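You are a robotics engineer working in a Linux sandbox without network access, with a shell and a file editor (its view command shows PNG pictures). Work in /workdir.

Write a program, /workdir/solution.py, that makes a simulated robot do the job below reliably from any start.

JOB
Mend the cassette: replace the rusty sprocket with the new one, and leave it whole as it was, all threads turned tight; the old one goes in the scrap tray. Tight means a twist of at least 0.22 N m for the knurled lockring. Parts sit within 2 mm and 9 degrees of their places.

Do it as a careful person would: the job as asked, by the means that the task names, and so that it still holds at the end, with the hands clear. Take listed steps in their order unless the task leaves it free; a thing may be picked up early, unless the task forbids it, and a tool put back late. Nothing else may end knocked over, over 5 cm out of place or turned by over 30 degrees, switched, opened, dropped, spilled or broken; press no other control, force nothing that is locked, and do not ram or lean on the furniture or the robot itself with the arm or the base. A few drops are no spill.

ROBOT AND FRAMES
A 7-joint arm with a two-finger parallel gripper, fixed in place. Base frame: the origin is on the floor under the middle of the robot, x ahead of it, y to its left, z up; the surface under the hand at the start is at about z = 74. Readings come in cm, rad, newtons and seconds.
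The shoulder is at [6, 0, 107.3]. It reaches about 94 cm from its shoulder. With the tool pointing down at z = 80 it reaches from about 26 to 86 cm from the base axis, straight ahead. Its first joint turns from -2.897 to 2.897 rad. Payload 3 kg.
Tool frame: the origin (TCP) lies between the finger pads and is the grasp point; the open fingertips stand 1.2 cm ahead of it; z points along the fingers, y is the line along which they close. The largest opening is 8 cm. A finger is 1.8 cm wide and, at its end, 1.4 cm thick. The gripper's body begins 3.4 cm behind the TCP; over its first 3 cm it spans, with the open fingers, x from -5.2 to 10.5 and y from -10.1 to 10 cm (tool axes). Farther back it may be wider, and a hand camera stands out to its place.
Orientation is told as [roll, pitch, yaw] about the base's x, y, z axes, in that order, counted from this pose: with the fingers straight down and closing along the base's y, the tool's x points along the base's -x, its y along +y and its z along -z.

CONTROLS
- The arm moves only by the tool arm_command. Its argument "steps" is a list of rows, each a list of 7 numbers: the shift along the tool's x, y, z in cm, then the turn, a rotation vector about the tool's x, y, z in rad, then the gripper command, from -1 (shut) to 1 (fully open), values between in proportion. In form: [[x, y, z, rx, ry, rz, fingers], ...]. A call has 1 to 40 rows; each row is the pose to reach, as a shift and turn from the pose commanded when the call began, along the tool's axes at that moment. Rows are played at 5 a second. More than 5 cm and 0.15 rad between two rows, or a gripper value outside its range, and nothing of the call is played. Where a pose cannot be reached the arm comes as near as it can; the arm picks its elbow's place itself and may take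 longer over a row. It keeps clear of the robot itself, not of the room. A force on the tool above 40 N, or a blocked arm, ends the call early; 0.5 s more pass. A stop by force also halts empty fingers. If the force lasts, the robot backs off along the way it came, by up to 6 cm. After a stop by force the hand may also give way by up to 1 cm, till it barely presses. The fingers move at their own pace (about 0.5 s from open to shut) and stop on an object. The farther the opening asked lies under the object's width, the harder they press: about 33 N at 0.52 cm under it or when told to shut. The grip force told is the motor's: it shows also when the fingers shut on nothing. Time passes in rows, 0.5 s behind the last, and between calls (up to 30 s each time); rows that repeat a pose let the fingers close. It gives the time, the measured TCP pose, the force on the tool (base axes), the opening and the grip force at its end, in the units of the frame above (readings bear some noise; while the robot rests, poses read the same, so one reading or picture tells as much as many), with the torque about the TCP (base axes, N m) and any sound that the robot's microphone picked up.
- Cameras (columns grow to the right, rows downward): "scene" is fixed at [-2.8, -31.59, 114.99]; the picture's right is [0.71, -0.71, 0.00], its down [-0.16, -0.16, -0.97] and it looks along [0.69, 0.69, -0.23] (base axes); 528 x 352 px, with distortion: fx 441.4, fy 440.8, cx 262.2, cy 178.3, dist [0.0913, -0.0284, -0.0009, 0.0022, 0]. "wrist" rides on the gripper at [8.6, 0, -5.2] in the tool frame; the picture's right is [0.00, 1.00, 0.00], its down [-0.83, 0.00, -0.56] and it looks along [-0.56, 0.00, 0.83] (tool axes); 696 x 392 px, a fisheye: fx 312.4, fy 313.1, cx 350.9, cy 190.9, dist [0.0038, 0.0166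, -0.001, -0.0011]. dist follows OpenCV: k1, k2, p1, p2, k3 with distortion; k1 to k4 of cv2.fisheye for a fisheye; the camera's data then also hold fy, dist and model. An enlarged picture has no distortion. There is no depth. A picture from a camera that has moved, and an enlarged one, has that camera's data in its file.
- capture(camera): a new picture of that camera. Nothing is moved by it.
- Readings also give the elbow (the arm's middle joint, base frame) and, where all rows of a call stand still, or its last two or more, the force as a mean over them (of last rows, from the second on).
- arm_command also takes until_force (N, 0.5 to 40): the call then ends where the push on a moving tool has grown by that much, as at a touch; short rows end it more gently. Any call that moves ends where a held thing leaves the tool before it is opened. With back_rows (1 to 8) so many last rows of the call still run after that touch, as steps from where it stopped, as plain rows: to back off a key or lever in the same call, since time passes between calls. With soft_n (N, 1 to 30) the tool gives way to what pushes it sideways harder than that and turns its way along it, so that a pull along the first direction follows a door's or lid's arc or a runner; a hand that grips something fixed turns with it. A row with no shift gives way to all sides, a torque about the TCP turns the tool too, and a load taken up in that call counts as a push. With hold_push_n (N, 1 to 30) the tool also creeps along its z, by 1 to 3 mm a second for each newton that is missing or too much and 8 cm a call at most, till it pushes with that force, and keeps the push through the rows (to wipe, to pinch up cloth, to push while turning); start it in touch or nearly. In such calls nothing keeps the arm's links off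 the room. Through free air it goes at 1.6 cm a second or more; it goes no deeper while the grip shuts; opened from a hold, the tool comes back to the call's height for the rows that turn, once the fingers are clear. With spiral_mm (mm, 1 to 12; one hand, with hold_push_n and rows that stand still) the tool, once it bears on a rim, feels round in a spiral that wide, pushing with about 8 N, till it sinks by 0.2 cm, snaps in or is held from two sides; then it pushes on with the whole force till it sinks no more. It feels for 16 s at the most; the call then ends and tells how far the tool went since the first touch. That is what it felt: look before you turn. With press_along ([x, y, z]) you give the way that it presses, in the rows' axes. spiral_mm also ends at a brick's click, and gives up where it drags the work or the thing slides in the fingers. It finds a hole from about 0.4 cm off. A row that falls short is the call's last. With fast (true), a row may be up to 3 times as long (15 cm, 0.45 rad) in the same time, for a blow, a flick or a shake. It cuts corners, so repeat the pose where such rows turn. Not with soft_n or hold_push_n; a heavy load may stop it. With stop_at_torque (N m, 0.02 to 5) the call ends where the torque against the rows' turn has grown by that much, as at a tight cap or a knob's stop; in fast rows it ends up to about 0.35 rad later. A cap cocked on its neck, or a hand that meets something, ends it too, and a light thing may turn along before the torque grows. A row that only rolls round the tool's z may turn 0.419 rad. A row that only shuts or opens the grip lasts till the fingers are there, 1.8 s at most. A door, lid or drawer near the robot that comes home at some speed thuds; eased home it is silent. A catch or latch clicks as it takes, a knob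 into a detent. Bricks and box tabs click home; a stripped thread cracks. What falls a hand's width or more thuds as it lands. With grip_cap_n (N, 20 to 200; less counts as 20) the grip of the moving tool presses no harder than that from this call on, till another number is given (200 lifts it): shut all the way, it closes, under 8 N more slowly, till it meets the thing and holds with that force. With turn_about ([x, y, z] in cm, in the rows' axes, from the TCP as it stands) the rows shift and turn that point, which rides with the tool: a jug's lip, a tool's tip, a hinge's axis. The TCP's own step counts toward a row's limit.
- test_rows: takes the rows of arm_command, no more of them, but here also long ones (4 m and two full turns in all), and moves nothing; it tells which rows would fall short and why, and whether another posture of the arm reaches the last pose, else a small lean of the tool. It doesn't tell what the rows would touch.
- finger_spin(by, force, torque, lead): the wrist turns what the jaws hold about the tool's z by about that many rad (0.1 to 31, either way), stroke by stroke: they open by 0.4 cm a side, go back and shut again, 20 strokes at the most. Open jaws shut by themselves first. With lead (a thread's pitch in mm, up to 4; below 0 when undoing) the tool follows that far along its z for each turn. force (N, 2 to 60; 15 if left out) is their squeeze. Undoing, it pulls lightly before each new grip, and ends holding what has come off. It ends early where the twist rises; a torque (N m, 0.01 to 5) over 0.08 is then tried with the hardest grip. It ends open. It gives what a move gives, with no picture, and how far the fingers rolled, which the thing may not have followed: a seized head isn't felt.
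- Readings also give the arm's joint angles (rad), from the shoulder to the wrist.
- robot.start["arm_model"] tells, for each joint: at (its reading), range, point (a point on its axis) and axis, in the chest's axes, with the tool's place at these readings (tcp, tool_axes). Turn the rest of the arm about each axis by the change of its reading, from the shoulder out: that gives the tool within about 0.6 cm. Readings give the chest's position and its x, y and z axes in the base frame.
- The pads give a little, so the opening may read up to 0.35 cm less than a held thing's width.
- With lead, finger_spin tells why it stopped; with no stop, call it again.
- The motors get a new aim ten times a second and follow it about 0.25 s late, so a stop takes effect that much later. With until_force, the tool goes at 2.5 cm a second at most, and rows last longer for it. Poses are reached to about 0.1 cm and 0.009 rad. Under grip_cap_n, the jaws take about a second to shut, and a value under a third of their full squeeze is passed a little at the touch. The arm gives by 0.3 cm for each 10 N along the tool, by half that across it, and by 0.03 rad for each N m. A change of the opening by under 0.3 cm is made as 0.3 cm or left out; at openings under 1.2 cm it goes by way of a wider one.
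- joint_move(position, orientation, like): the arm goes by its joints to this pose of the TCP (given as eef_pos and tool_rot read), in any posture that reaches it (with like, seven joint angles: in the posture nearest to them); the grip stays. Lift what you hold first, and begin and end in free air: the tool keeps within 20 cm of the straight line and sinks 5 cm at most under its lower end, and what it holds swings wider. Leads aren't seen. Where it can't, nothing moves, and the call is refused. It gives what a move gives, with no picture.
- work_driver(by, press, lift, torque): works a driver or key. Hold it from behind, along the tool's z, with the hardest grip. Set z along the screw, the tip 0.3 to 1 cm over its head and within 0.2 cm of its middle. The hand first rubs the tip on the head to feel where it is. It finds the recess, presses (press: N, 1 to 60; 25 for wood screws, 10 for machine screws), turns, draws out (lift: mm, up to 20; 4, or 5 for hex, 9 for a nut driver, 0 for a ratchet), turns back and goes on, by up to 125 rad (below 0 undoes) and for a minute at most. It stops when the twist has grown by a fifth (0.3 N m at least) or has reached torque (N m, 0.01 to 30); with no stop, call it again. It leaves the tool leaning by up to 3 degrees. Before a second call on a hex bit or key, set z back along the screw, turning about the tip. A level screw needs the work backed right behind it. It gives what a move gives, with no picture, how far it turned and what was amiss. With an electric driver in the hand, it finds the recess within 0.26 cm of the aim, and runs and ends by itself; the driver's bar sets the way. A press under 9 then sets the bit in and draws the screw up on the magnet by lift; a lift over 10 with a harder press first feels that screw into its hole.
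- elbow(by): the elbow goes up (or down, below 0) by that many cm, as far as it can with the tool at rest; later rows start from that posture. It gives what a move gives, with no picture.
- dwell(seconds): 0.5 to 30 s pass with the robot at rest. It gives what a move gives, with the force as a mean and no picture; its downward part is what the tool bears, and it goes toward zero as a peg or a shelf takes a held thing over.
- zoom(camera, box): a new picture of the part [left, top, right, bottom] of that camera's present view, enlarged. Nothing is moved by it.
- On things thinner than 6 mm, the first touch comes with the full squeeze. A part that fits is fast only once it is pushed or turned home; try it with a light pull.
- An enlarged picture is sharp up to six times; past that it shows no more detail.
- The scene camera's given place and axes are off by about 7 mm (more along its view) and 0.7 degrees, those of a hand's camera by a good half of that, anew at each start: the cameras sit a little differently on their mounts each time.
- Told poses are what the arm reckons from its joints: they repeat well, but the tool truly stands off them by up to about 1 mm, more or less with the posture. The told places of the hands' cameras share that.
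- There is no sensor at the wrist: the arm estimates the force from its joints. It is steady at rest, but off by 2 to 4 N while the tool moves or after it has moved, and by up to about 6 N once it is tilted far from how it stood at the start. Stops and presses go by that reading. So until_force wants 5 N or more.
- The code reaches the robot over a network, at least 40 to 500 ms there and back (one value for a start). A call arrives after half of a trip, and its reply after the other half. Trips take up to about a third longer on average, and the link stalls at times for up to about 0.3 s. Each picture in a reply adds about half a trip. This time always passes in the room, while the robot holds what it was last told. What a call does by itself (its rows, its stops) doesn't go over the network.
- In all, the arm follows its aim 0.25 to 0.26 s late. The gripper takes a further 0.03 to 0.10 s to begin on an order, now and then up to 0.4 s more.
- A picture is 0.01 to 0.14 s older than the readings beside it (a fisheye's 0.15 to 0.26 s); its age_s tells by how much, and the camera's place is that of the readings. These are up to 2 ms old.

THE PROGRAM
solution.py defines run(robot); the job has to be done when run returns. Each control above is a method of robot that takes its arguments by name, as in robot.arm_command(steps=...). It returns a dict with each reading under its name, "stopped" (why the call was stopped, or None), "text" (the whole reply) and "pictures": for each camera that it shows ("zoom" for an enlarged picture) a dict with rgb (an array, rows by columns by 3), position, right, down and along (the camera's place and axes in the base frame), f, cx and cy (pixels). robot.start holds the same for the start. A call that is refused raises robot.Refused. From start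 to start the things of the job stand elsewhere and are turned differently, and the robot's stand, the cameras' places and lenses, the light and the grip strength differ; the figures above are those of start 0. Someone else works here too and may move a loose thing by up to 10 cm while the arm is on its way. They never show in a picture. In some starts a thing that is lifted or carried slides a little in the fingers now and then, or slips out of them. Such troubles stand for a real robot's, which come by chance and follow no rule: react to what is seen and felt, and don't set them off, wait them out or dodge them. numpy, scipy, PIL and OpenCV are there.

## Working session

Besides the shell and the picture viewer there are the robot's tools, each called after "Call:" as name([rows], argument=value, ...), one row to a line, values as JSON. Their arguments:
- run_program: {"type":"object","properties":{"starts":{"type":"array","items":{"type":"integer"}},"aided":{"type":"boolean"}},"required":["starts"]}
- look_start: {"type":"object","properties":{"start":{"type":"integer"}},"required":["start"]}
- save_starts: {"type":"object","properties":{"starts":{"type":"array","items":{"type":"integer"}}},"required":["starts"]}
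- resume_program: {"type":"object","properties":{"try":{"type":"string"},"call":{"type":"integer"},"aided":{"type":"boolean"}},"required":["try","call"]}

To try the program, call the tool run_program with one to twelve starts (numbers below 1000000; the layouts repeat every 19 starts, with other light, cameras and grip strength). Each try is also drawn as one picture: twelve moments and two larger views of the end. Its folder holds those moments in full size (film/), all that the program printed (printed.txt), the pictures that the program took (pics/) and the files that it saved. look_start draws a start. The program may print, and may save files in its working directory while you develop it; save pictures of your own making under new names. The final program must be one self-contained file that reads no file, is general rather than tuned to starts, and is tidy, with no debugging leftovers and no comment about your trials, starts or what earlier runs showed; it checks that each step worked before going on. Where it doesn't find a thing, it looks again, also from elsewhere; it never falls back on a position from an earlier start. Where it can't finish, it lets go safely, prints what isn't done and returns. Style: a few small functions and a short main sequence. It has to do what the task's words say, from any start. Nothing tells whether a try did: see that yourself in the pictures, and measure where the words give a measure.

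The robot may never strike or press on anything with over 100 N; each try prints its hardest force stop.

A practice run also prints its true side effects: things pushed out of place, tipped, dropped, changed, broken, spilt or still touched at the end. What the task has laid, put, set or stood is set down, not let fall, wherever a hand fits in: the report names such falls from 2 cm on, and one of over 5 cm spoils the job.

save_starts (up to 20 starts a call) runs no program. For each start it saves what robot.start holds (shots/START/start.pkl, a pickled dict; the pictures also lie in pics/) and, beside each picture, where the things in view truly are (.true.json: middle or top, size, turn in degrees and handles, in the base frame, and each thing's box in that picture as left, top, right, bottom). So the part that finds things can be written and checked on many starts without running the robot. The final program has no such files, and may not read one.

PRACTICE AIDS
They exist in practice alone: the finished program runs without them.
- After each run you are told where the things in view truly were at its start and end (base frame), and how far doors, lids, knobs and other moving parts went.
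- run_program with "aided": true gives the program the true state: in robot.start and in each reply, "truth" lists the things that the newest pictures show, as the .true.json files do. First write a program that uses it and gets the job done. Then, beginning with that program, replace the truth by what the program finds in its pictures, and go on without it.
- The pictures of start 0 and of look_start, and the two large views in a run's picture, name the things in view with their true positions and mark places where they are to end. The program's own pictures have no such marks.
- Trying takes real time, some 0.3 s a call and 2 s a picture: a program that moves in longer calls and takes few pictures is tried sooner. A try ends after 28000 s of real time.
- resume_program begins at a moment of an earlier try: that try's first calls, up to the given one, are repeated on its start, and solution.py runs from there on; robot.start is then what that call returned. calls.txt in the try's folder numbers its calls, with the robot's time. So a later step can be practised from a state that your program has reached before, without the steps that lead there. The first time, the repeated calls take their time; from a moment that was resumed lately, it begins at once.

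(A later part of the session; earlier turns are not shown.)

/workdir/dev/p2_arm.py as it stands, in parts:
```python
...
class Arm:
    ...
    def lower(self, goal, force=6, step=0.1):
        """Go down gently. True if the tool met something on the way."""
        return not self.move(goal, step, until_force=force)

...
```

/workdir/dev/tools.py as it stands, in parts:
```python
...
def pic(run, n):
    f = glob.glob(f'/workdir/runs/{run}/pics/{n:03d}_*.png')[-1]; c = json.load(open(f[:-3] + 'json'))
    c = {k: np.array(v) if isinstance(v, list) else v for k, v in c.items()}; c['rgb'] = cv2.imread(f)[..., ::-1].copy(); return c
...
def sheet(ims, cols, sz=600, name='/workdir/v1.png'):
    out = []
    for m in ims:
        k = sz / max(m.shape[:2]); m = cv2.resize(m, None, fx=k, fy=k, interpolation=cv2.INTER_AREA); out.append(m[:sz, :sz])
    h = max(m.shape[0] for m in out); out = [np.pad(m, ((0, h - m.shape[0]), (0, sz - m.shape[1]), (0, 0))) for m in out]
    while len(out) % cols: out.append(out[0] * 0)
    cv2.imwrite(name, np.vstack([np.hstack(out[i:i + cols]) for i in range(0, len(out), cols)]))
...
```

Call:
resume_program(try="016_start29", call=98, aided=true)

```text
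start 29: the program ran to its end; ended at 1709 s after 559 calls; force stops 0; side effects: none; picture: runs/017_start29/film.png
truly, at the start (base frame, cm): new sprocket middle [80.6, 14.4, 76.4], turned -90.0 degrees; fifteen tooth sprocket middle [74.6, 31.4, 88.9], turned -90.0 degrees; fourteen tooth sprocket middle [74.6, 31.4, 89.4], turned -90.0 degrees; thirteen tooth sprocket middle [74.6, 31.4, 89.8], turned -90.0 degrees; twelve tooth sprocket middle [74.6, 31.4, 90.3], turned -90.0 degrees; eleven tooth sprocket middle [74.6, 31.4, 90.8], turned -90.0 degrees; knurled lockring middle [74.6, 31.4, 91.2], turned -90.0 degrees; rusty sprocket middle [74.6, 31.4, 88.4], turned -90.0 degrees; scrap tray top [67.6, 7.4, 75.8], turned 90.0 degrees
truly, at the end (base frame, cm): new sprocket middle [65.6, 20.0, 76.3], turned 57.0 degrees; fifteen tooth sprocket middle [74.6, 31.4, 88.9], turned -90.0 degrees; fourteen tooth sprocket middle [74.6, 31.4, 89.4], turned -91.0 degrees; thirteen tooth sprocket middle [75.6, 31.6, 90.9], turned -87.0 degrees; twelve tooth sprocket middle [65.9, 37.1, 75.6], turned -164.0 degrees; eleven tooth sprocket middle [69.3, 43.3, 76.3], turned -88.0 degrees; knurled lockring middle [61.4, 18.1, 76.0], turned 91.0 degrees; rusty sprocket middle [74.6, 31.5, 88.4], turned -90.0 degrees; scrap tray top [67.6, 7.4, 75.8], turned 90.0 degrees; rear hub in its axle vice middle [74.6, 31.4, 83.7], turned -90.0 degrees; cassette work board middle [74.6, 31.4, 75.1], turned -90.0 degrees; cassette leaflet middle [102.0, 27.4, 87.3], turned -91.0 degrees; scrap tray middle [67.6, 7.4, 76.8], turned -90.0 degrees
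first True
DROP 13 [0.0, 0.0, 2.0] [0.0, 0.0] -> ([-0.7, -0.2, -0.8], 30) True 8 then ([-12.0, 0.1, 3.0], 0)
take, 13-tooth sprocket: the 13-tooth sprocket is not in sight
take, 13-tooth sprocket: the 13-tooth sprocket is not in sight
take, 13-tooth sprocket: the 13-tooth sprocket is not in sight
take, 13-tooth sprocket: the 13-tooth sprocket is not in sight
take, 13-tooth sprocket: the 13-tooth sprocket is not in sight
take, 13-tooth sprocket: the 13-tooth sprocket is not in sight
take, 13-toot [559, 1708.3]
```

```bash
cd /workdir/runs; d=$(ls -d 0* | tail -1); echo $d; grep -v "^ *[0-9]" $d/log.txt | sed 's/-tooth sprocket/T/' | cut -c1-150
```

```text
017_start29
first True
DROP 13 [0.0, 0.0, 2.0] [0.0, 0.0] -> ([-0.7, -0.2, -0.8], 30) True 8 then ([-12.0, 0.1, 3.0], 0)
take, 13T: the 13-tooth sprocket is not in sight
take, 13T: the 13-tooth sprocket is not in sight
take, 13T: the 13-tooth sprocket is not in sight
take, 13T: the 13-tooth sprocket is not in sight
take, 13T: the 13-tooth sprocket is not in sight
take, 13T: the 13-tooth sprocket is not in sight
take, 13T: the 13-tooth sprocket is not in sight
take, 13T: the 13-tooth sprocket is not in sight
DROP 13 [0.1, 0.1, 7.0] [0.0, 0.0] -> ([0.8, 0.1, -0.8], 30) False 156 then ([0.8, 0.1, -0.8], 30)
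take, 12T: the fingers met something beside the 12-tooth sprocket
take, 12T: the fingers met something beside the 12-tooth sprocket
take, 12T: the hand did not get where it was sent
take, 12T: the fingers met something beside the 12-tooth sprocket
take, 12T: the hand did not get where it was sent
take, 12T: the fingers met something beside the 12-tooth sprocket
take, 12T: the hand did not get where it was sent
take, 12T: the fingers met something beside the 12-tooth sprocket
take, 12T: the hand did not get where it was sent
DROP 12 [-8.0, 0.0, 4.0] [-2.5, 0.0] -> ([-8.4, 6.5, -16.2], 180) False 73 then ([-8.4, 6.5, -16.2], 180)
DROP 11 [-7.0, -4.0, 4.0] [0.0, 0.0] -> ([-6.9, -3.9, -15.7], 14) True 11 then ([-12.0, 0.1, 3.0], 5)
take, 11T: the fingers met something beside the 11-tooth sprocket
take, 11T: the fingers met something beside the 11-tooth sprocket
take, 11T: the fingers met something beside the 11-tooth sprocket
take, 11T: the fingers met something beside the 11-tooth sprocket
take, 11T: the fingers met something beside the 11-tooth sprocket
take, 11T: the fingers met something beside the 11-tooth sprocket
take, 11T: the fingers met something beside the 11-tooth sprocket
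take, 11T: the fingers met something beside the 11-tooth sprocket
DROP 11 [-5.0, 12.0, 4.0] [0.0, 0.0] -> ([-5.3, 11.9, -15.5], 20) False 67 then ([-5.3, 11.9, -15.5], 20)
take, new sprocket: the new sprocket is not in sight
take, new sprocket: the new sprocket is not in sight
take, new sprocket: the new sprocket is not in sight
take, new sprocket: the new sprocket is not in sight
take, new sprocket: the new sprocket is not in sight
take, new sprocket: the new sprocket is not in sight
take, new sprocket: the new sprocket is not in sight
take, new sprocket: the new sprocket is not in sight
DROP 16 [-6.0, 0.0, 4.0] [-2.5, 0.0] -> ([-9.0, -11.4, -15.5], 169) False 160 then ([-9.0, -11.4, -15.5], 169)
```

```bash
cd /workdir/dev; f=../runs/017_start29/log.txt; c() { sed 's/-tooth sprocket/T/; s/stopped in row \([0-9]*\): the force on the tool changed by as much as was asked/TOUCH\1/; s/until_force/uf/; s/Tz[-0-9.]* //' | cut -c1-150; }; grep -n "^DROP" $f | cut -c1-20; awk '/^DROP 13 \[0.0/{f=1} f' $f | grep -v "  \. [0-9]*  \[" | head -22 | c; echo; awk '/^DROP 11 \[-7/{f=1} f' $f | grep -v "  \. [0-9]*  \[" | head -26 | c; echo;  awk '/^DROP 13 \[0.1/{f=1} f' $f | grep -B2 -m1 "did not get" | c;  awk '/^DROP 13 \[0.1/{f=1} f' $f | grep "locate" | head -4 | c
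```

```text
47:DROP 13 [0.0, 0.0
341:DROP 13 [0.1, 0.
472:DROP 12 [-8.0, 0
506:DROP 11 [-7.0, -
623:DROP 11 [-5.0, 1
973:DROP 16 [-6.0, 0
DROP 13 [0.0, 0.0, 2.0] [0.0, 0.0] -> ([-0.7, -0.2, -0.8], 30) True 8 then ([-12.0, 0.1, 3.0], 0)
  32  302.7    # thirteen tooth sprocket ([75.4, 31.5, 90.9], -90.0, 30)
  32  302.7 empty_hand 13T
  34  305.5 see_lying 13T <[74.77, 31.38, 90.92] y-90.6 t0.0 s0.00>
  36  307.0  locate -> <[72.89, 31.62, 92.85] y-93.1 t15.1 s0.43>
  38  315.5  locate -> <[73.07, 30.63, 93.36] y-83.7 t13.6 s0.41>
  40  324.7 match -> <[79.28, 15.64, 77.47] y-81.4 t0.0 s0.44>
  40  324.7 match -> <[80.18, 15.04, 76.68] y-81.4 t0.0 s0.43>
  40  324.7 match -> <[80.98, 14.55, 75.88] y-81.4 t0.0 s0.40>
  40  324.7 match -> <[83.49, 12.36, 74.47] y-103.6 t0.0 s0.32>
  42  328.9 match -> <[80.37, 13.92, 77.47] y-78.6 t0.0 s0.42>
  42  328.9 match -> <[81.17, 14.53, 76.68] y-87.0 t0.0 s0.42>
  42  328.9 match -> <[81.56, 15.23, 75.88] y-98.0 t0.0 s0.37>
  42  328.9 match -> <[83.26, 15.14, 74.47] y-87.0 t0.0 s0.31>
  44  334.4 match -> <[61.09, 33.74, 77.47] y-92.5 t0.0 s0.27>
  44  334.4 match -> <[61.09, 33.84, 76.68] y-81.4 t0.0 s0.16>
  44  334.4 match -> <[77.91, 31.02, 75.88] y-84.2 t0.0 s0.14>
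  44  334.4 match -> <[62.61, 31.05, 74.47] y-81.4 t0.0 s0.27>
  46  338.8 match -> <[60.4, 32.13, 77.47] y-81.4 t0.0 s0.28>
  46  338.8 match -> <[60.6, 31.53, 76.68] y-100.8 t0.0 s0.17>
  46  338.8 match -> <[59.01, 28.73, 75.88] y-98.0 t0.0 s0.17>
  46  338.8 match -> <[63.59, 32.55, 74.47] y-103.6 t0.0 s0.39>

DROP 11 [-7.0, -4.0, 4.0] [0.0, 0.0] -> ([-6.9, -3.9, -15.7], 14) True 11 then ([-12.0, 0.1, 3.0], 5)
 308 1017.3    # eleven tooth sprocket ([69.3, 43.3, 76.3], -88.0, 20)
 308 1017.3 empty_hand 11T
 310 1020.2 see_lying 11T <[69.58, 43.39, 75.88] y-90.2 t0.0 s0.00>
 312 1028.6     . 28 {'uf': 12} [69.55, 43.48, 83.18] [-0.002, 0.0, -0.876] F[1.4, 0.6, 1.7] op5.2 g0.2 
 313 1028.6  locate -> <[71.33, 42.91, 74.38] y-97.2 t6.1 s0.43>
 316 1037.6  locate -> <[69.3, 43.28, 76.42] y-87.9 t19.6 s0.78>
 316 1037.6 grip 11T <[69.3, 43.28, 76.42] y-87.9 t19.6 s0.78>
 318 1049.0     . 38 {'uf': 12} [68.84, 42.73, 78.65] [0.26, 0.14, -1.204] F[1.1, 0.2, 1.0] op5.6 g0.1 
 319 1050.9     . 5 {'uf': 8} [69.06, 42.95, 77.76] [0.255, 0.129, -1.204] F[1.0, 1.0, 0.2] op5.6 g0.1 TOUCH5
 319 1050.9  !! Retry in grip: the fingers met something beside the 11T
take, 11T: the fingers met something beside the 11-tooth sprocket
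 319 1050.9 empty_hand 11T
 321 1053.3 see_lying 11T <[69.3, 43.28, 76.42] y-87.9 t19.6 s0.78>
 324 1062.8     . 29 {'uf': 12} [68.1, 41.12, 83.25] [0.321, 0.122, -0.846] F[1.1, 1.7, 0.1] op6.0 g0.1 
 325 1062.8  locate -> <[69.31, 43.27, 76.46] y-87.8 t19.8 s0.82>
 325 1062.8 grip 11T <[69.31, 43.27, 76.46] y-87.8 t19.8 s0.82>
 326 1066.1     . 12 {'uf': 12} [68.98, 42.53, 78.7] [0.323, 0.122, -0.838] F[1.6, -0.1, 0.2] op5.6 g0.0 
 327 1067.8     . 6 {'uf': 8} [69.1, 42.82, 78.16] [0.321, 0.122, -0.839] F[0.5, 0.5, 1.7] op5.6 g0.0 TOUCH5
 327 1067.8  !! Retry in grip: the fingers met something beside the 11T
take, 11T: the fingers met something beside the 11-tooth sprocket
 327 1067.8 empty_hand 11T
 329 1070.5 see_lying 11T <[69.31, 43.27, 76.46] y-87.8 t19.8 s0.82>
 332 1079.9     . 29 {'uf': 12} [67.69, 41.43, 83.36] [0.346, -0.072, -0.543] F[0.2, 1.1, 1.1] op5.99 g0.0 
 333 1079.9     # twelve tooth sprocket ([66.1, 37.5, 75.6], -165.0, 180)
 333 1079.9  locate -> <[69.3, 43.28, 76.46] y-87.8 t19.8 s0.86>

 232  872.4     . 2  [66.27, 37.91, 76.69] [0.0, -0.08, -0.456] F[-0.2, 0.6, 1.1] op6.47 g0.0 
 233  873.9     . 4  [65.81, 37.96, 78.22] [0.005, -0.085, -0.457] F[0.2, 1.3, 0.1] op6.47 g0.1 
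 233  873.9  !! Retry in empty_hand: the hand did not get where it was sent
 194  784.4  locate -> <[62.02, 32.4, 75.83] y-99.0 t0.1 s0.96>
 207  808.8  locate -> <[65.59, 33.46, 77.74] y-97.4 t16.9 s0.39>
 210  818.1  locate -> <[66.12, 33.2, 76.73] y-89.5 t6.9 s0.37>
 215  835.6  locate -> <[66.28, 37.85, 75.55] y-105.8 t0.1 s0.72>
```

```bash
cd /workdir/runs/017_start29; grep -n "zoom" calls.txt | awk '{print $1}' | cut -d: -f2 | tr '\n' ' ' | cut -c1-400; echo; ls pics | grep zoom.png | cut -c1-3 | tr '\n' ' ' | cut -c1-400
```

```text
4 6 8 10 12 14 16 18 47 49 66 85 95 98 103 106 119 134 136 146 148 152 154 159 162 170 172 176 178 188 190 194 196 206 208 212 214 224 226 230 232 239 242 248 250 254 256 266 268 272 274 284 286 292 305 308 313 323 337 351 365 380 393 411 414 423 431 439 447 455 463 471 482 499 502 512 514 519 522 532 534 539 542 552 554 559 562 572 574 579 582 592 594 599 602 612 614 619 622 632 634 639 642 652 6

117 122 126 140 156 158 170 172 177 179 185 188 197 200 204 206 217 220 224 226 237 239 244 246 257 259 263 266 273 276 283 285 289 291 302 304 308 311 321 323 330 343 346 351 362 376 391 405 421 434 452 455 464 473 481 489 498 506 514 525 542 545 555 557 563 566 576 578 583 587 597 599 604 607 618 620 625 628 639 641 646 649 659 661 667 670 680 682 687 690 701 703 
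```

```bash
cd /workdir/dev; cat >> tools.py <<'E'
def shot(run, call):
    """picture of call number (as in calls.txt)"""
    L_ = [(int(l.split()[0]), l.split()[3]) for l in open(f'/workdir/runs/{run}/calls.txt') if l[0].isdigit() and l.split()[3] in ('zoom', 'capture')]
    P_ = sorted(int(f.split('/')[-1].split('_')[0]) for f in glob.glob(f'/workdir/runs/{run}/pics/*.png'))
    return pic(run, P_[[c for c, _ in L_].index(call) - len(L_)])
M29 = np.array([0.44012, 0.05305, 0.31559, -0.00022, 0.00084, 0.00292]); H29 = np.array([74.6, 31.406, 91.75])
E
awk '/^DROP 11 \[-5/{f=1} f' ../runs/017_start29/log.txt | grep -E "locate|match" | head -24 | cut -c1-100; python3 - <<'E'
exec(open('tools.py').read())
sheet([shot('017_start29',98+n)['rgb'][...,::-1].copy() for n in (21,36,38,215,313,316)],3,520)
E
```

```text
 381 1178.4 match -> <[79.58, 15.04, 77.47] y-89.7 t0.0 s0.78>
 381 1178.4 match -> <[80.48, 14.44, 76.68] y-89.7 t0.0 s0.88>
 381 1178.4 match -> <[81.28, 13.85, 75.88] y-89.7 t0.0 s0.87>
 381 1178.4 match -> <[82.89, 12.86, 74.47] y-89.7 t0.0 s0.58>
 384 1188.0  locate -> <[80.61, 14.44, 76.65] y-90.0 t0.1 s0.93>
 384 1188.0  locate -> <[80.62, 14.44, 76.71] y-89.9 t1.0 s0.63>
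 401 1223.1  locate -> <[63.69, 30.53, 77.93] y-123.3 t0.2 s0.41>
 401 1223.1  locate -> <[63.15, 30.41, 78.32] y-123.4 t1.1 s0.39>
 404 1233.1  locate -> <[68.28, 32.25, 77.82] y-127.6 t20.3 s0.38>
 404 1233.1  locate -> <[67.82, 32.38, 78.07] y-120.5 t23.1 s0.35>
 406 1241.2 match -> <[65.25, 20.47, 77.47] y-98.7 t0.0 s0.35>
 406 1241.2 match -> <[65.45, 20.17, 76.68] y-96.5 t0.0 s0.38>
 406 1241.2 match -> <[65.76, 19.77, 75.88] y-98.7 t0.0 s0.43>
 406 1241.2 match -> <[66.36, 19.28, 74.47] y-98.7 t0.0 s0.43>
 408 1245.2 match -> <[65.44, 19.45, 77.47] y-80.7 t0.0 s0.28>
 408 1245.2 match -> <[65.64, 19.85, 76.68] y-80.7 t0.0 s0.34>
 408 1245.2 match -> <[65.74, 20.15, 75.88] y-80.7 t0.0 s0.38>
 408 1245.2 match -> <[66.14, 20.76, 74.47] y-80.7 t0.0 s0.38>
 410 1250.6 match -> <[68.14, 45.07, 77.47] y-87.5 t0.0 s0.17>
 410 1250.6 match -> <[64.78, 36.96, 76.68] y-85.2 t0.0 s0.19>
 410 1250.6 match -> <[65.78, 36.36, 75.88] y-98.7 t0.0 s0.21>
 410 1250.6 match -> <[66.88, 35.97, 74.47] y-87.5 t0.0 s0.28>
 412 1254.6 match -> <[64.55, 20.35, 77.47] y-101.0 t0.0 s0.27>
 412 1254.6 match -> <[65.46, 19.96, 76.68] y-101.0 t0.0 s0.31>
```

View /workdir/v1.png

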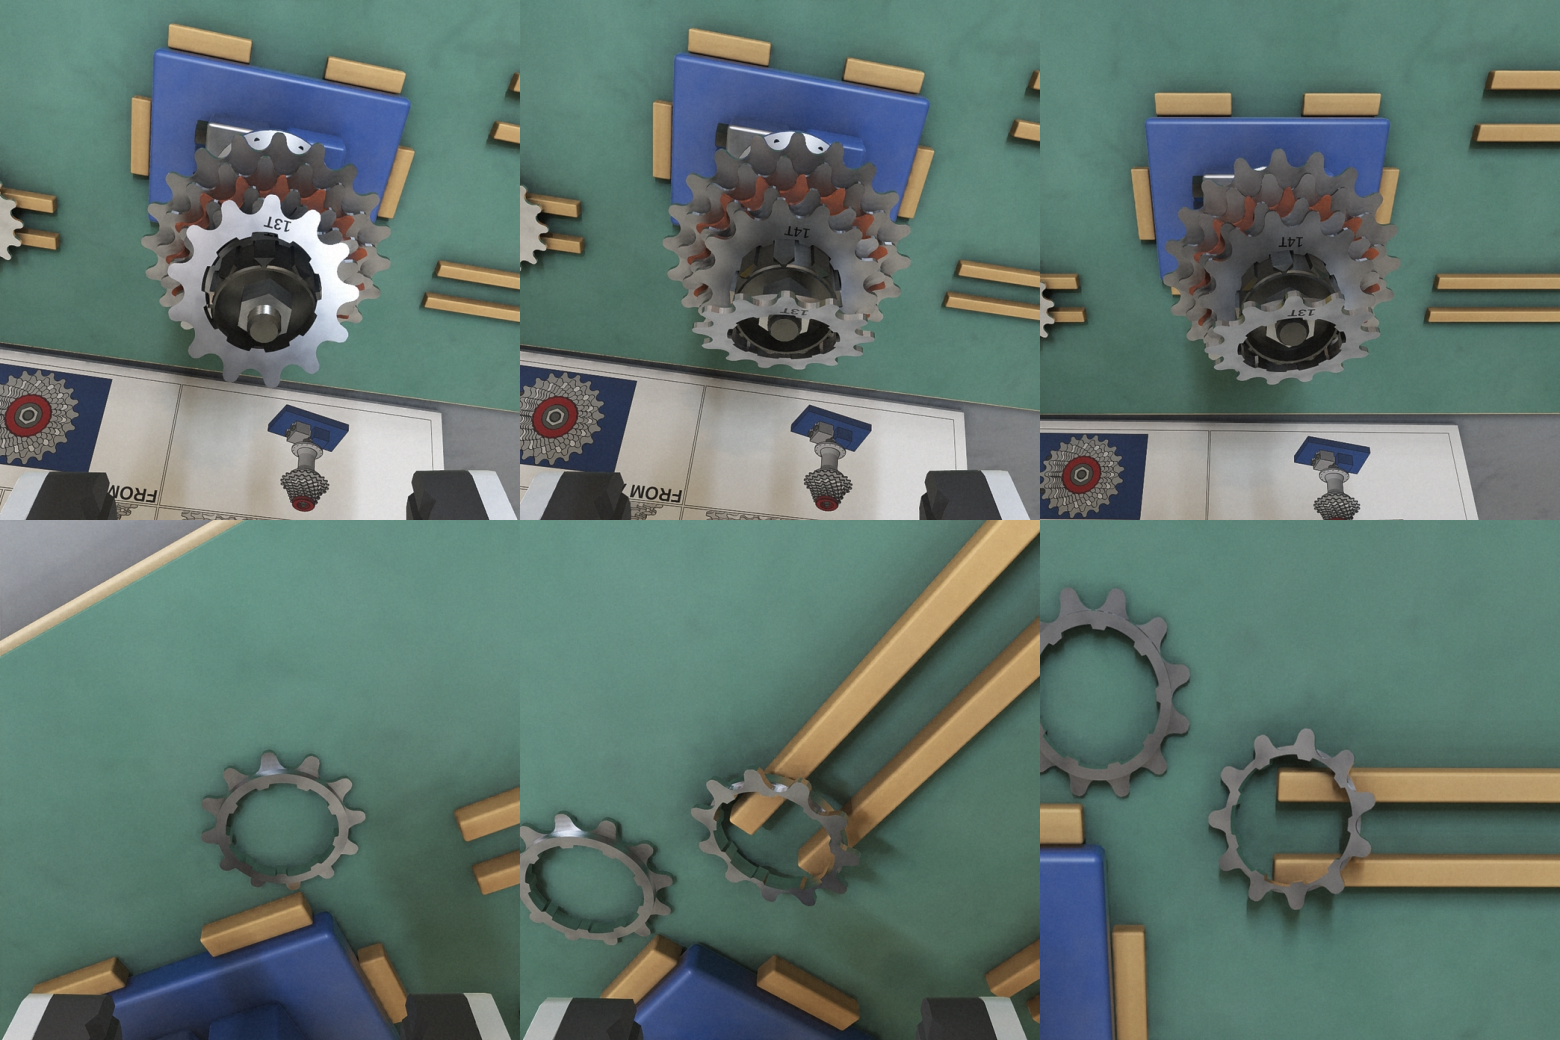

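```bash
cd /workdir/dev; f=../runs/017_start29/log.txt; c() { sed 's/-tooth sprocket/T/; s/stopped in row \([0-9]*\): the force on the tool changed by as much as was asked/TOUCH\1/; s/until_force/uf/; s/Tz[-0-9.]* //' | cut -c1-150; }; grep -E "^ (21[6-9]|22[0-9]|23[0-6]) " $f | c; grep -B2 "did not get" $f | grep " \. " | c; sed -n '328,333p' ../runs/017_start29/calls.txt | cut -c1-200
```

```text
 216  837.8     . 4  [65.59, 37.65, 95.74] [0.0, -0.003, -0.434] F[0.9, 0.7, -0.7] op5.97 g0.1 
 217  839.0     . 3  [66.37, 37.84, 95.74] [0.002, 0.001, -0.801] F[-0.6, 0.1, 1.3] op5.97 g0.0 
 218  847.2     . 38 {'uf': 12} [66.2, 37.78, 77.9] [-0.005, 0.003, -0.797] F[-0.4, 1.2, 0.1] op5.97 g0.0 
 219  849.4     . 6 {'uf': 8} [66.3, 37.93, 76.67] [0.002, 0.002, -0.797] F[1.2, 0.7, 2.1] op5.97 g0.0 TOUCH6
 219  849.4  !! Retry in grip: the fingers met something beside the 12T
 219  849.4 empty_hand 12T
 220  850.9     . 2  [66.3, 37.93, 76.68] [0.002, 0.002, -0.797] F[1.4, 0.5, 1.6] op6.37 g0.0 
 221  852.4     . 4  [66.33, 37.84, 79.63] [0.002, 0.002, -0.797] F[1.1, 0.9, 0.8] op6.37 g0.0 
 221  852.4 see_lying 12T <[66.28, 37.85, 75.55] y-105.8 t0.1 s0.72>
 222  854.2     . 6  [66.29, 37.82, 95.73] [0.002, 0.002, -0.799] F[0.2, 0.6, 0.2] op6.37 g0.0 
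 223  855.4     . 3  [64.82, 38.59, 95.83] [-0.002, -0.087, -0.447] F[1.7, 1.5, 0.2] op6.37 g0.1 
 224  861.6     . 28 {'uf': 12} [65.72, 38.14, 82.84] [0.002, -0.08, -0.45] F[0.6, 0.8, 1.2] op6.37 g0.2 
 225  861.6  locate -> <[66.27, 37.85, 75.53] y-105.8 t0.1 s0.73>
 225  861.6 grip 12T <[66.27, 37.85, 75.53] y-105.8 t0.1 s0.73>
 226  865.4     . 12 {'uf': 12} [66.14, 37.96, 77.86] [-0.003, -0.087, -0.451] F[-0.5, 0.5, 1.7] op5.97 g0.0 
 227  867.0     . 5 {'uf': 8} [66.3, 37.85, 76.68] [0.0, -0.086, -0.45] F[-1.9, 0.1, 5.6] op5.99 g0.6 
 228  867.8     . 1  [66.3, 37.85, 76.68] [0.0, -0.087, -0.45] F[-2.1, -0.5, 11.1] op5.99 g0.5 
 229  868.7     . 1  [66.3, 37.85, 76.68] [0.0, -0.087, -0.45] F[-3.7, -3.5, 16.9] op5.99 g0.0 
 230  869.5     . 1  [66.3, 37.85, 76.68] [0.0, -0.087, -0.45] F[-3.2, -3.3, 21.7] op5.99 g0.2 
 231  870.3     . 1  [66.34, 37.87, 76.68] [0.0, -0.08, -0.456] F[-3.4, -4.0, 27.2] op6.03 g1.8 
 231  870.3  !! Retry in grip: the fingers met something beside the 12T
 231  870.3 empty_hand 12T
 232  872.4     . 2  [66.27, 37.91, 76.69] [0.0, -0.08, -0.456] F[-0.2, 0.6, 1.1] op6.47 g0.0 
 233  873.9     . 4  [65.81, 37.96, 78.22] [0.005, -0.085, -0.457] F[0.2, 1.3, 0.1] op6.47 g0.1 
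 233  873.9  !! Retry in empty_hand: the hand did not get where it was sent
 233  873.9 empty_hand 12T
 234  874.9     . 2  [65.82, 37.98, 78.24] [0.005, -0.085, -0.457] F[0.2, 1.2, 0.1] op6.87 g0.0 
 235  876.1     . 3  [65.55, 38.08, 81.13] [0.005, -0.085, -0.457] F[-0.1, 0.9, -1.0] op6.87 g0.0 
 235  876.1 see_lying 12T <[66.27, 37.85, 75.53] y-105.8 t0.1 s0.73>
 236  877.7     . 5  [64.44, 38.52, 95.73] [0.003, -0.085, -0.457] F[1.0, 1.4, -0.7] op6.87 g0.0 
 232  872.4     . 2  [66.27, 37.91, 76.69] [0.0, -0.08, -0.456] F[-0.2, 0.6, 1.1] op6.47 g0.0 
 233  873.9     . 4  [65.81, 37.96, 78.22] [0.005, -0.085, -0.457] F[0.2, 1.3, 0.1] op6.47 g0.1 
 246  896.5     . 2  [66.33, 37.98, 76.77] [0.0, -0.175, -0.106] F[0.4, 0.0, 0.6] op6.37 g0.0 
 247  897.7     . 3  [65.71, 37.67, 78.26] [-0.002, -0.175, -0.096] F[-0.3, 0.2, -1.4] op6.37 g0.1 
 260  921.5     . 2  [66.32, 37.95, 76.77] [0.0, -0.173, -1.147] F[0.9, 1.0, 0.9] op6.37 g0.1 
 261  922.9     . 4  [65.77, 38.13, 78.15] [0.0, -0.182, -1.147] F[0.6, 1.6, 0.4] op6.37 g0.2 
 276  954.1     . 2  [66.36, 37.94, 76.69] [0.0, -0.081, -0.45] F[-0.6, 0.5, -0.4] op6.37 g0.1 
 277  955.3     . 3  [65.83, 37.84, 78.02] [0.0, -0.081, -0.45] F[0.6, 0.1, 0.7] op6.37 g0.0 
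328 869.5 s arm_command
329 870.3 s arm_command
330 872.4 s arm_command
331 873.9 s arm_command
332 874.9 s arm_command
333 876.1 s arm_command
```

```bash
cd /workdir/dev; ls; wc -l p1_vision.py p2_arm.py p3_job.py p9_log.py; cat p1_vision.py
```

```text
base.py
c1.py
c2.py
c3.py
e1.py
e2.py
e3.py
e4.py
e5.py
e6.py
ed.py
lg.sh
mk.sh
mont.py
mount10.npy
mount3.npy
mount7.npy
old1
ortho.py
p1_vision.py
p2_arm.py
p3_job.py
p9_log.py
r1.py
r2.py
r3.py
t1.py
t2.py
t3.py
t4.py
t5.py
t6.py
tools.py
vis0.py
  354 p1_vision.py
   95 p2_arm.py
  367 p3_job.py
   57 p9_log.py
  873 total
"""Replace the rusty sprocket of a cassette. Lengths are in cm, angles in rad."""
from dataclasses import dataclass
from itertools import product

import cv2
import numpy as np
from scipy.ndimage import gaussian_filter1d
from scipy.optimize import least_squares
from scipy.spatial.transform import Rotation as Rot

UP = np.array([0.0, 0.0, 1.0])
FLAT = np.array([1.0, 1.0, 0.0])
TURN = 2 * np.pi

# The robot
FINGERS_DOWN = Rot.from_rotvec([0, np.pi, 0])
FINGERTIP, FINGER_WIDTH = 1.2, 1.8
SHOULDER = np.array([6.0, 0.0, 107.3])
REACH = 77.5
TABLE_Z = 74.0
HAND_BOX = [-10.5, -10.1, 3.4], [5.2, 10.1, np.inf]
HAND_CORNERS = np.array([[-10.4, 0, 4], *product((-3.3, 3.3), (-10.1, 10.1), [3.4])])

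# The work; heights count from the top of the tight lockring
RIM, NUT, VICE, RAILS, MAT, TABLE = -0.7, -0.5, -14.75, -15.55, -16.35, -17.75
SPACING, PLATE, RING_BORE = 0.475, 0.2, 1.17
THREAD_PITCH_MM = 1.1
TRAY_FLOOR, TRAY_HEIGHT = 0.4, 2.8
HALF_SPLINE = TURN / 18

# Colours as hue and its spread in degrees, and the least saturation
RED, YELLOW, GREEN, BLUE = (0, 14, 0.5), (48, 14, 0.45), (157, 38, 0.15), (224, 25, 0.3)


class Retry(Exception):
    """A step went wrong in a way that another attempt may mend."""


def wrap(angle, period=TURN):
    return (angle + period / 2) % period - period / 2


def about_z(angle):
    return Rot.from_rotvec(UP * angle)


def span(vector):
    return np.linalg.norm(np.asarray(vector)[..., :2], axis=-1)


@dataclass
class Pose:
    at: np.ndarray
    rot: Rot
    score: float = 0.0

    @property
    def yaw(self):
        return self.rot.as_euler("xyz")[2]

    @property
    def axis(self):
        return self.rot.apply(UP)

    @property
    def tilt(self):
        return np.arccos(np.clip(self.axis[2], -1, 1))

    def __add__(self, shift):
        return Pose(self.at + shift, self.rot)

    def __mul__(self, other):
        return Pose(self.apply(other.at), self.rot * other.rot)

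    def inv(self):
        return Pose(-self.rot.inv().apply(self.at), self.rot.inv())

    def apply(self, points):
        return self.at + points @ self.rot.as_matrix().T

    def raised(self, distance):
        return self + self.axis * distance

    def turned(self, angle):
        return Pose(self.at, self.rot * about_z(angle))


def upright(at, yaw=0.0):
    return Pose(at, about_z(yaw))


# ---------------------------------------------------------------- outlines

@dataclass
class Outline:
    """Edge points and their normals, in the axes of a part's top face."""
    points: np.ndarray
    normals: np.ndarray
    walls: np.ndarray    # depth of a wall that looks like the top face, so that its foot makes the edge

    def __add__(self, other):
        return Outline(np.r_[self.points, other.points], np.r_[self.normals, other.normals],
                       np.r_[self.walls, other.walls])


def polar_outline(repeats, phases, radii, z=0.0, step=0.07, wall=0.0):
    """A closed curve of mirrored lobes, given by its radii over half a lobe (phases 0 to 0.5)."""
    a = np.linspace(0, TURN, 4000)
    curve = np.interp(abs(wrap(a * repeats / TURN, 1)), phases, radii) * np.exp(1j * a)
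    length = np.r_[0, np.cumsum(abs(np.diff(curve)))]
    s = np.arange(step / 2, length[-1] - 0.02, step)
    p = np.interp(s, length, curve)
    n = -1j * (np.interp(s + 0.02, length, curve) - np.interp(s - 0.02, length, curve))
    return Outline(np.c_[p.real, p.imag, 0 * s + z], np.c_[n.real, n.imag, 0 * s] / abs(n)[:, None], 0 * s + wall)


def circle(radius, z=0.0, wall=0.0):
    return polar_outline(1, [0, 0.5], [radius, radius], z, wall=wall)


HALF_LOBE = np.linspace(0, 0.5, 11)
TOOTH = np.array([.17, .17, .14, .07, -.075, -.222, -.293, -.338, -.367, -.385, -.39])
WORN_TOOTH = np.array([.165, .15, .06, -.08, -.215, -.28, -.328, -.355, -.375, -.385, -.39])
FREEHUB = circle(1.495, RIM) + polar_outline(6, HALF_LOBE, 0.747 / np.cos((0.5 - HALF_LOBE) * TURN / 6), NUT)
HUB_SHAPE = np.vstack([circle(radius, z).points[::8] for radius, z in
                       ((1, 0.2), (4.5, -4.2), (3, -6), (2, -8), (3, -10.5), (3.5, -12.5))])


@dataclass(eq=False)
class Part:
    name: str
    teeth: int
    outline: Outline
    splines: Outline
    width: float
    height: float
    seat: float                # height of its top face when it is in place
    bite: float                # how far the fingertips reach below its top face
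    pose: Pose = None          # where it was last seen, left or lost
    mounted: bool = True

    def grip(self, lean):
        """The tool's pose in the part's axes; a leaning fingertip's lower corner stays above the part's foot."""
        corner = FINGER_WIDTH / 2 * np.sin(lean)
        depth = min(self.bite, self.height - 0.05 - abs(corner))
        return Pose(np.array([corner, 0, -depth]), Rot.from_rotvec([0, -lean, 0])).raised(FINGERTIP)


def sprocket(teeth, name=None, rusty=False):
    pitch_radius = 0.635 / np.sin(np.pi / teeth)
    outline = polar_outline(teeth, HALF_LOBE, pitch_radius + (WORN_TOOTH if rusty else TOOTH), wall=PLATE * rusty)
    splines = polar_outline(9, [0, 0.31, 0.335, 0.5], [1.755, 1.755, 1.645, 1.645], step=0.04, wall=SPACING * rusty)
    return Part(name or f"{teeth}-tooth sprocket", teeth, outline, splines,
                width=2 * pitch_radius + 0.18, height=SPACING, seat=RIM - SPACING * (teeth - 11), bite=0.37)


def lockring():
    outline = circle(RING_BORE) + circle(1.99, z=-0.07, wall=0.56)
    return Part("lockring", 0, outline, None, width=4.0, height=1.15, seat=0.0, bite=0.55)


# ---------------------------------------------------------------- seeing

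class View:
    """A picture, with a correction (shift and turn) of its camera's told place."""

    def __init__(self, picture, mount=np.zeros(6)):
        self.cam, self.mount = picture, mount
        self.axes = np.array([picture["right"], picture["down"], picture["along"]])

    def project(self, points):
        cam = self.cam
        p = ((points - cam["position"]) @ self.axes.T - self.mount[:3]) @ Rot.from_rotvec(self.mount[3:]).as_matrix()
        r = span(p) + 1e-9
        if cam.get("model") == "fisheye":
            t = np.arctan2(r, p[..., 2])
            t = t * np.polyval([*cam["dist"][::-1], 1], np.minimum(t * t, 2))
        else:
            t = r / np.maximum(p[..., 2], 1e-3)
        return p[..., :2] * (t / r)[..., None] * [cam["f"], cam.get("fy", cam["f"])] + [cam["cx"], cam["cy"]]

    def colours(self, points, border=cv2.BORDER_REPLICATE):
        uv = self.project(points).astype(np.float32)
        return cv2.remap(self.cam["rgb"].astype(np.float32), uv, None, cv2.INTER_LINEAR, borderMode=border)

    def place(self, outline, pose):
        points, normals = pose.apply(outline.points), pose.rot.apply(outline.normals)
        facing = np.sum(normals * (self.cam["position"] - points), axis=1) > 0
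        return points - np.outer(facing * outline.walls, pose.axis), normals

    def edges(self, outline, pose, reach):
        """The sharpest edge within reach of each outline point: pixels, cm per pixel across it, strength."""
        points, normals = self.place(outline, pose)
        offsets, step = np.linspace(-1.4 * reach, 1.4 * reach, 41, retstep=True)
        shades = np.sqrt(self.colours(points[:, None] + offsets[:, None] * normals[:, None]))
        slope = np.linalg.norm(gaussian_filter1d(shades, max(1, 0.01 / step), axis=1, order=1), axis=2) / step
        best = np.argmax(slope * np.exp(-0.5 * (offsets / reach) ** 2), axis=1)
        uv = self.project(points)
        across = (self.project(points + 0.01 * np.cross(pose.axis, normals)) - uv)[:, ::-1] * [1, -1]
        across *= 0.01 / np.sum(across * (self.project(points + 0.01 * normals) - uv), axis=1, keepdims=True)
        strength = slope[np.arange(len(best)), best]
        return self.project(points + offsets[best, None] * normals), across, strength / np.hypot(strength, 10)

    def misfit(self, outline, pose, edges):
        return np.sum((self.project(self.place(outline, pose)[0]) - edges[0]) * edges[1], axis=1)


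def grid(centre, half, step):
    ticks = np.arange(-round(half / step), round(half / step) + 1) * step
    x, y = np.meshgrid(ticks, ticks)
    return centre + np.dstack([x, y, 0 * x])


def colour_cast(picture):
    """The tint of a picture that shows mostly grey things."""
    pixels = picture["rgb"][picture["rgb"].min(axis=2) > 40].astype(float)
    return np.median(pixels / pixels.mean(axis=1, keepdims=True), axis=0)


def coloured(view, points, colour):
    hue, spread, saturation = colour
    hsv = cv2.cvtColor(cv2.blur(view.colours(points, cv2.BORDER_CONSTANT), (2, 2)) / 255, cv2.COLOR_RGB2HSV)
    return (abs(wrap(hsv[..., 0] - hue, 360)) < spread) & (hsv[..., 1] > saturation) & (hsv[..., 2] > 0.1)


def match(view, part, around, radius, step=0.05, avoid=()):
    """Slide and turn the outline in the plane of the pose `around` to where edges agree with it best."""
    outline, size = part.outline, span(part.outline.points).max()
    depth = UP * outline.points[0, 2]
    plane = around.apply(grid(depth, radius + size, step))
    shades = cv2.GaussianBlur(np.sqrt(view.colours(plane)), (0, 0), 0.8)
    slope = cv2.Sobel(shades, -1, 1, 0, scale=1 / 8) + 1j * cv2.Sobel(shades, -1, 0, 1, scale=1 / 8)
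    field = (slope ** 2).sum(2) / ((abs(slope) ** 2).sum(2) + 0.05)
    field = np.dstack([field.real, field.imag]).astype(np.float32)
    k, best = int(np.ceil(size / step)), Pose(around.at, around.rot, -1)
    places = plane[k:-k, k:-k] - depth
    allowed = np.prod([span(places - point) > 1.5 for point in avoid], axis=0)
    for yaw in np.arange(-5, 5) * TURN / part.teeth / 10 if part.teeth else [0]:
        cells = np.rint(about_z(yaw).apply(outline.points) / step).astype(int) + k
        twice = 2 * (np.arctan2(outline.normals[:, 1], outline.normals[:, 0]) + yaw)
        stamp = np.zeros((2 * k + 1, 2 * k + 1, 2), np.float32)
        np.add.at(stamp, (cells[:, 1], cells[:, 0]), np.c_[np.cos(twice), np.sin(twice)] / len(twice))
        _, score, _, (col, row) = cv2.minMaxLoc(cv2.matchTemplate(field, stamp, cv2.TM_CCORR) * allowed)
        if score > best.score:
            best = Pose(places[row, col], around.rot * about_z(yaw), score)
    return best


def refine(view, outline, pose, reaches=(0.2, 0.14, 0.1, 0.06, 0.04), free=(1, 1, 1, 1, 1, 1)):
    """Fit the pose (x, y, z and turns about them, as far as free) to the edges; its weaker sectors give the score."""
    def moved(q):
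        return Pose(pose.at + (q * free)[:3], Rot.from_rotvec((q * free)[3:]) * pose.rot)

    for reach in reaches:
        edges = view.edges(outline, pose, reach)
        fit = least_squares(lambda q: np.r_[view.misfit(outline, moved(q), edges) * edges[2], 0.05 * q],
                            np.zeros(6), loss="cauchy", f_scale=reach / 4, max_nfev=12)
        pose = moved(fit.x)
    sectors = [sector.mean() for sector in np.array_split(agreement(view, outline, pose), 8)]
    pose.score = np.mean(sorted(sectors)[:5])
    return pose


def agreement(view, outline, pose):
    """How well each point of the outline lies on a sharp edge, from 0 to 1."""
    edges = view.edges(outline, pose, 0.08)
    return edges[2] * np.exp(-(view.misfit(outline, pose, edges) / 0.035) ** 4)


def locate(view, part, guess, radius, heights=(0, -0.2, 0.2, -0.45, 0.45), tilts=(0,)):
    """The part's pose near the guess; the splines tell which tooth is which."""
    best = Pose(guess.at, guess.rot)
    for tilt, height in product(tilts, heights):
        start = Pose(guess.at + UP * height, Rot.from_rotvec([tilt.real, tilt.imag, 0]) * guess.rot)
        pose = refine(view, part.outline, match(view, part, start, radius), free=(1, 1, 1, 1, 1, part.teeth > 0))
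        best = max(best, pose, key=lambda p: p.score)
        if best.score > (0.65 if tilt or abs(height) > 1 else 0.8):
            break
    if part.teeth:
        nearest = best.turned(wrap(best.yaw - guess.yaw, TURN / part.teeth) + guess.yaw - best.yaw)
        choices = [nearest.turned(k * TURN / part.teeth) for k in range(part.teeth)]
        best.rot = max(choices, key=lambda p: agreement(view, part.splines, p).mean() + 0.1 * (p is choices[0])).rot
    return best


def mount_from(views, poses, top):
    """The hand camera's correction, and the lockring's middle, from several views of its bore."""
    bore = circle(RING_BORE)
    edges = [view.edges(bore, pose, 0.05) for view, pose in zip(views, poses)]

    def misfits(q):
        centre = np.r_[q[6:], top]
        return np.concatenate([View(v.cam, q[:6]).misfit(bore, Pose(centre, about_z(p.yaw)), e) * e[2]
                               for v, p, e in zip(views, poses, edges)] + [0.1 * q[:3], 8 * q[3:6]])

    fit = least_squares(misfits, np.r_[np.zeros(6), poses[0].at[:2]])
    fit = least_squares(misfits, fit.x, loss="cauchy", f_scale=0.03)
    return fit.x[:6], np.r_[fit.x[6:], top], np.median(abs(fit.fun))


def blobs(mask, points, least_area, step):
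    """The mask's patches, largest first, as (middle, (long side, short side), direction of the long side)."""
    found = []
    for contour in cv2.findContours(mask.astype(np.uint8), cv2.RETR_EXTERNAL, cv2.CHAIN_APPROX_NONE)[0]:
        (col, row), sides, degrees = cv2.minAreaRect(contour)
        if cv2.contourArea(contour) * step ** 2 >= least_area:
            direction = np.radians(degrees + 90 * (sides[1] > sides[0]))
            found.append((points[0, 0] + [col * step, row * step, 0], np.sort(sides)[::-1] * step, direction))
    return sorted(found, key=lambda blob: -blob[1].prod())


def spot_lockring(view):
    """A red patch at the lockring's height that stands over the blue vice, or None."""
    points = grid(np.array([50, 0, TABLE_Z - TABLE]), 80, 0.2)
    blue = points[coloured(view, points + UP * VICE, BLUE)]
    for middle, sides, _ in blobs(coloured(view, points, RED), points, 5, 0.2):
        if sides[0] < 10 and np.sum(span(blue - middle) < 8) * 0.2 ** 2 > 20:
            return middle
    return None


def spot_tray(view, hub):
    """The middle of the yellow tray and the direction of its long side, or None."""
    points = grid(hub + UP * MAT, 50, 0.1)
    yellow = coloured(view, points, YELLOW) & coloured(view, points + UP * TRAY_HEIGHT, YELLOW)
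    yellow = cv2.morphologyEx(yellow.astype(np.uint8), cv2.MORPH_CLOSE, np.ones((9, 9)))
    yellow = cv2.morphologyEx(yellow, cv2.MORPH_OPEN, np.ones((13, 13)))
    for middle, sides, direction in blobs(yellow, points, 40, 0.1):
        return Pose(middle, about_z(direction), float(np.allclose(sides, [12, 9], atol=1)))
    return None


def clearance(hand, hub):
    """The least gap between the hand's body, on its way in along its axis, and the hub or the mat."""
    points = hand.inv().apply(hub + HUB_SHAPE)
    gap = np.linalg.norm(points - np.clip(points, *HAND_BOX), axis=1).min()
    return min(gap, hand.apply(HAND_CORNERS)[:, 2].min() - hub[2] - MAT)


def finger_clutter(view, part, hand):
    """The share of the ground under the open fingers that is not bare mat."""
    patches = [grid(np.array([0, side * (part.width / 2 + 1.4), -FINGERTIP]), 0.9, 0.1) for side in (1, -1)]
    return 1 - coloured(view, hand.apply(np.vstack(patches)), GREEN).mean()


def spot_free_mat(view, part, yaw, hub):
    """The places in reach where the part and the opening fingers have bare green mat under them."""
    points, nearby = grid(hub + UP * MAT, 45, 0.2), grid(np.zeros(3), 6, 0.2) @ about_z(yaw).as_matrix()
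    green = cv2.medianBlur(coloured(view, points, GREEN).astype(np.uint8), 3)
    fingers = (abs(nearby[..., 0]) < 1.5) & (abs(nearby[..., 1]) < part.width / 2 + 2.6)
    free = cv2.erode(green, (fingers | (span(nearby) < part.width / 2 + 0.9)).astype(np.uint8)) > 0
    return points[free & (span(points - SHOULDER) < REACH - 0.5)]
```

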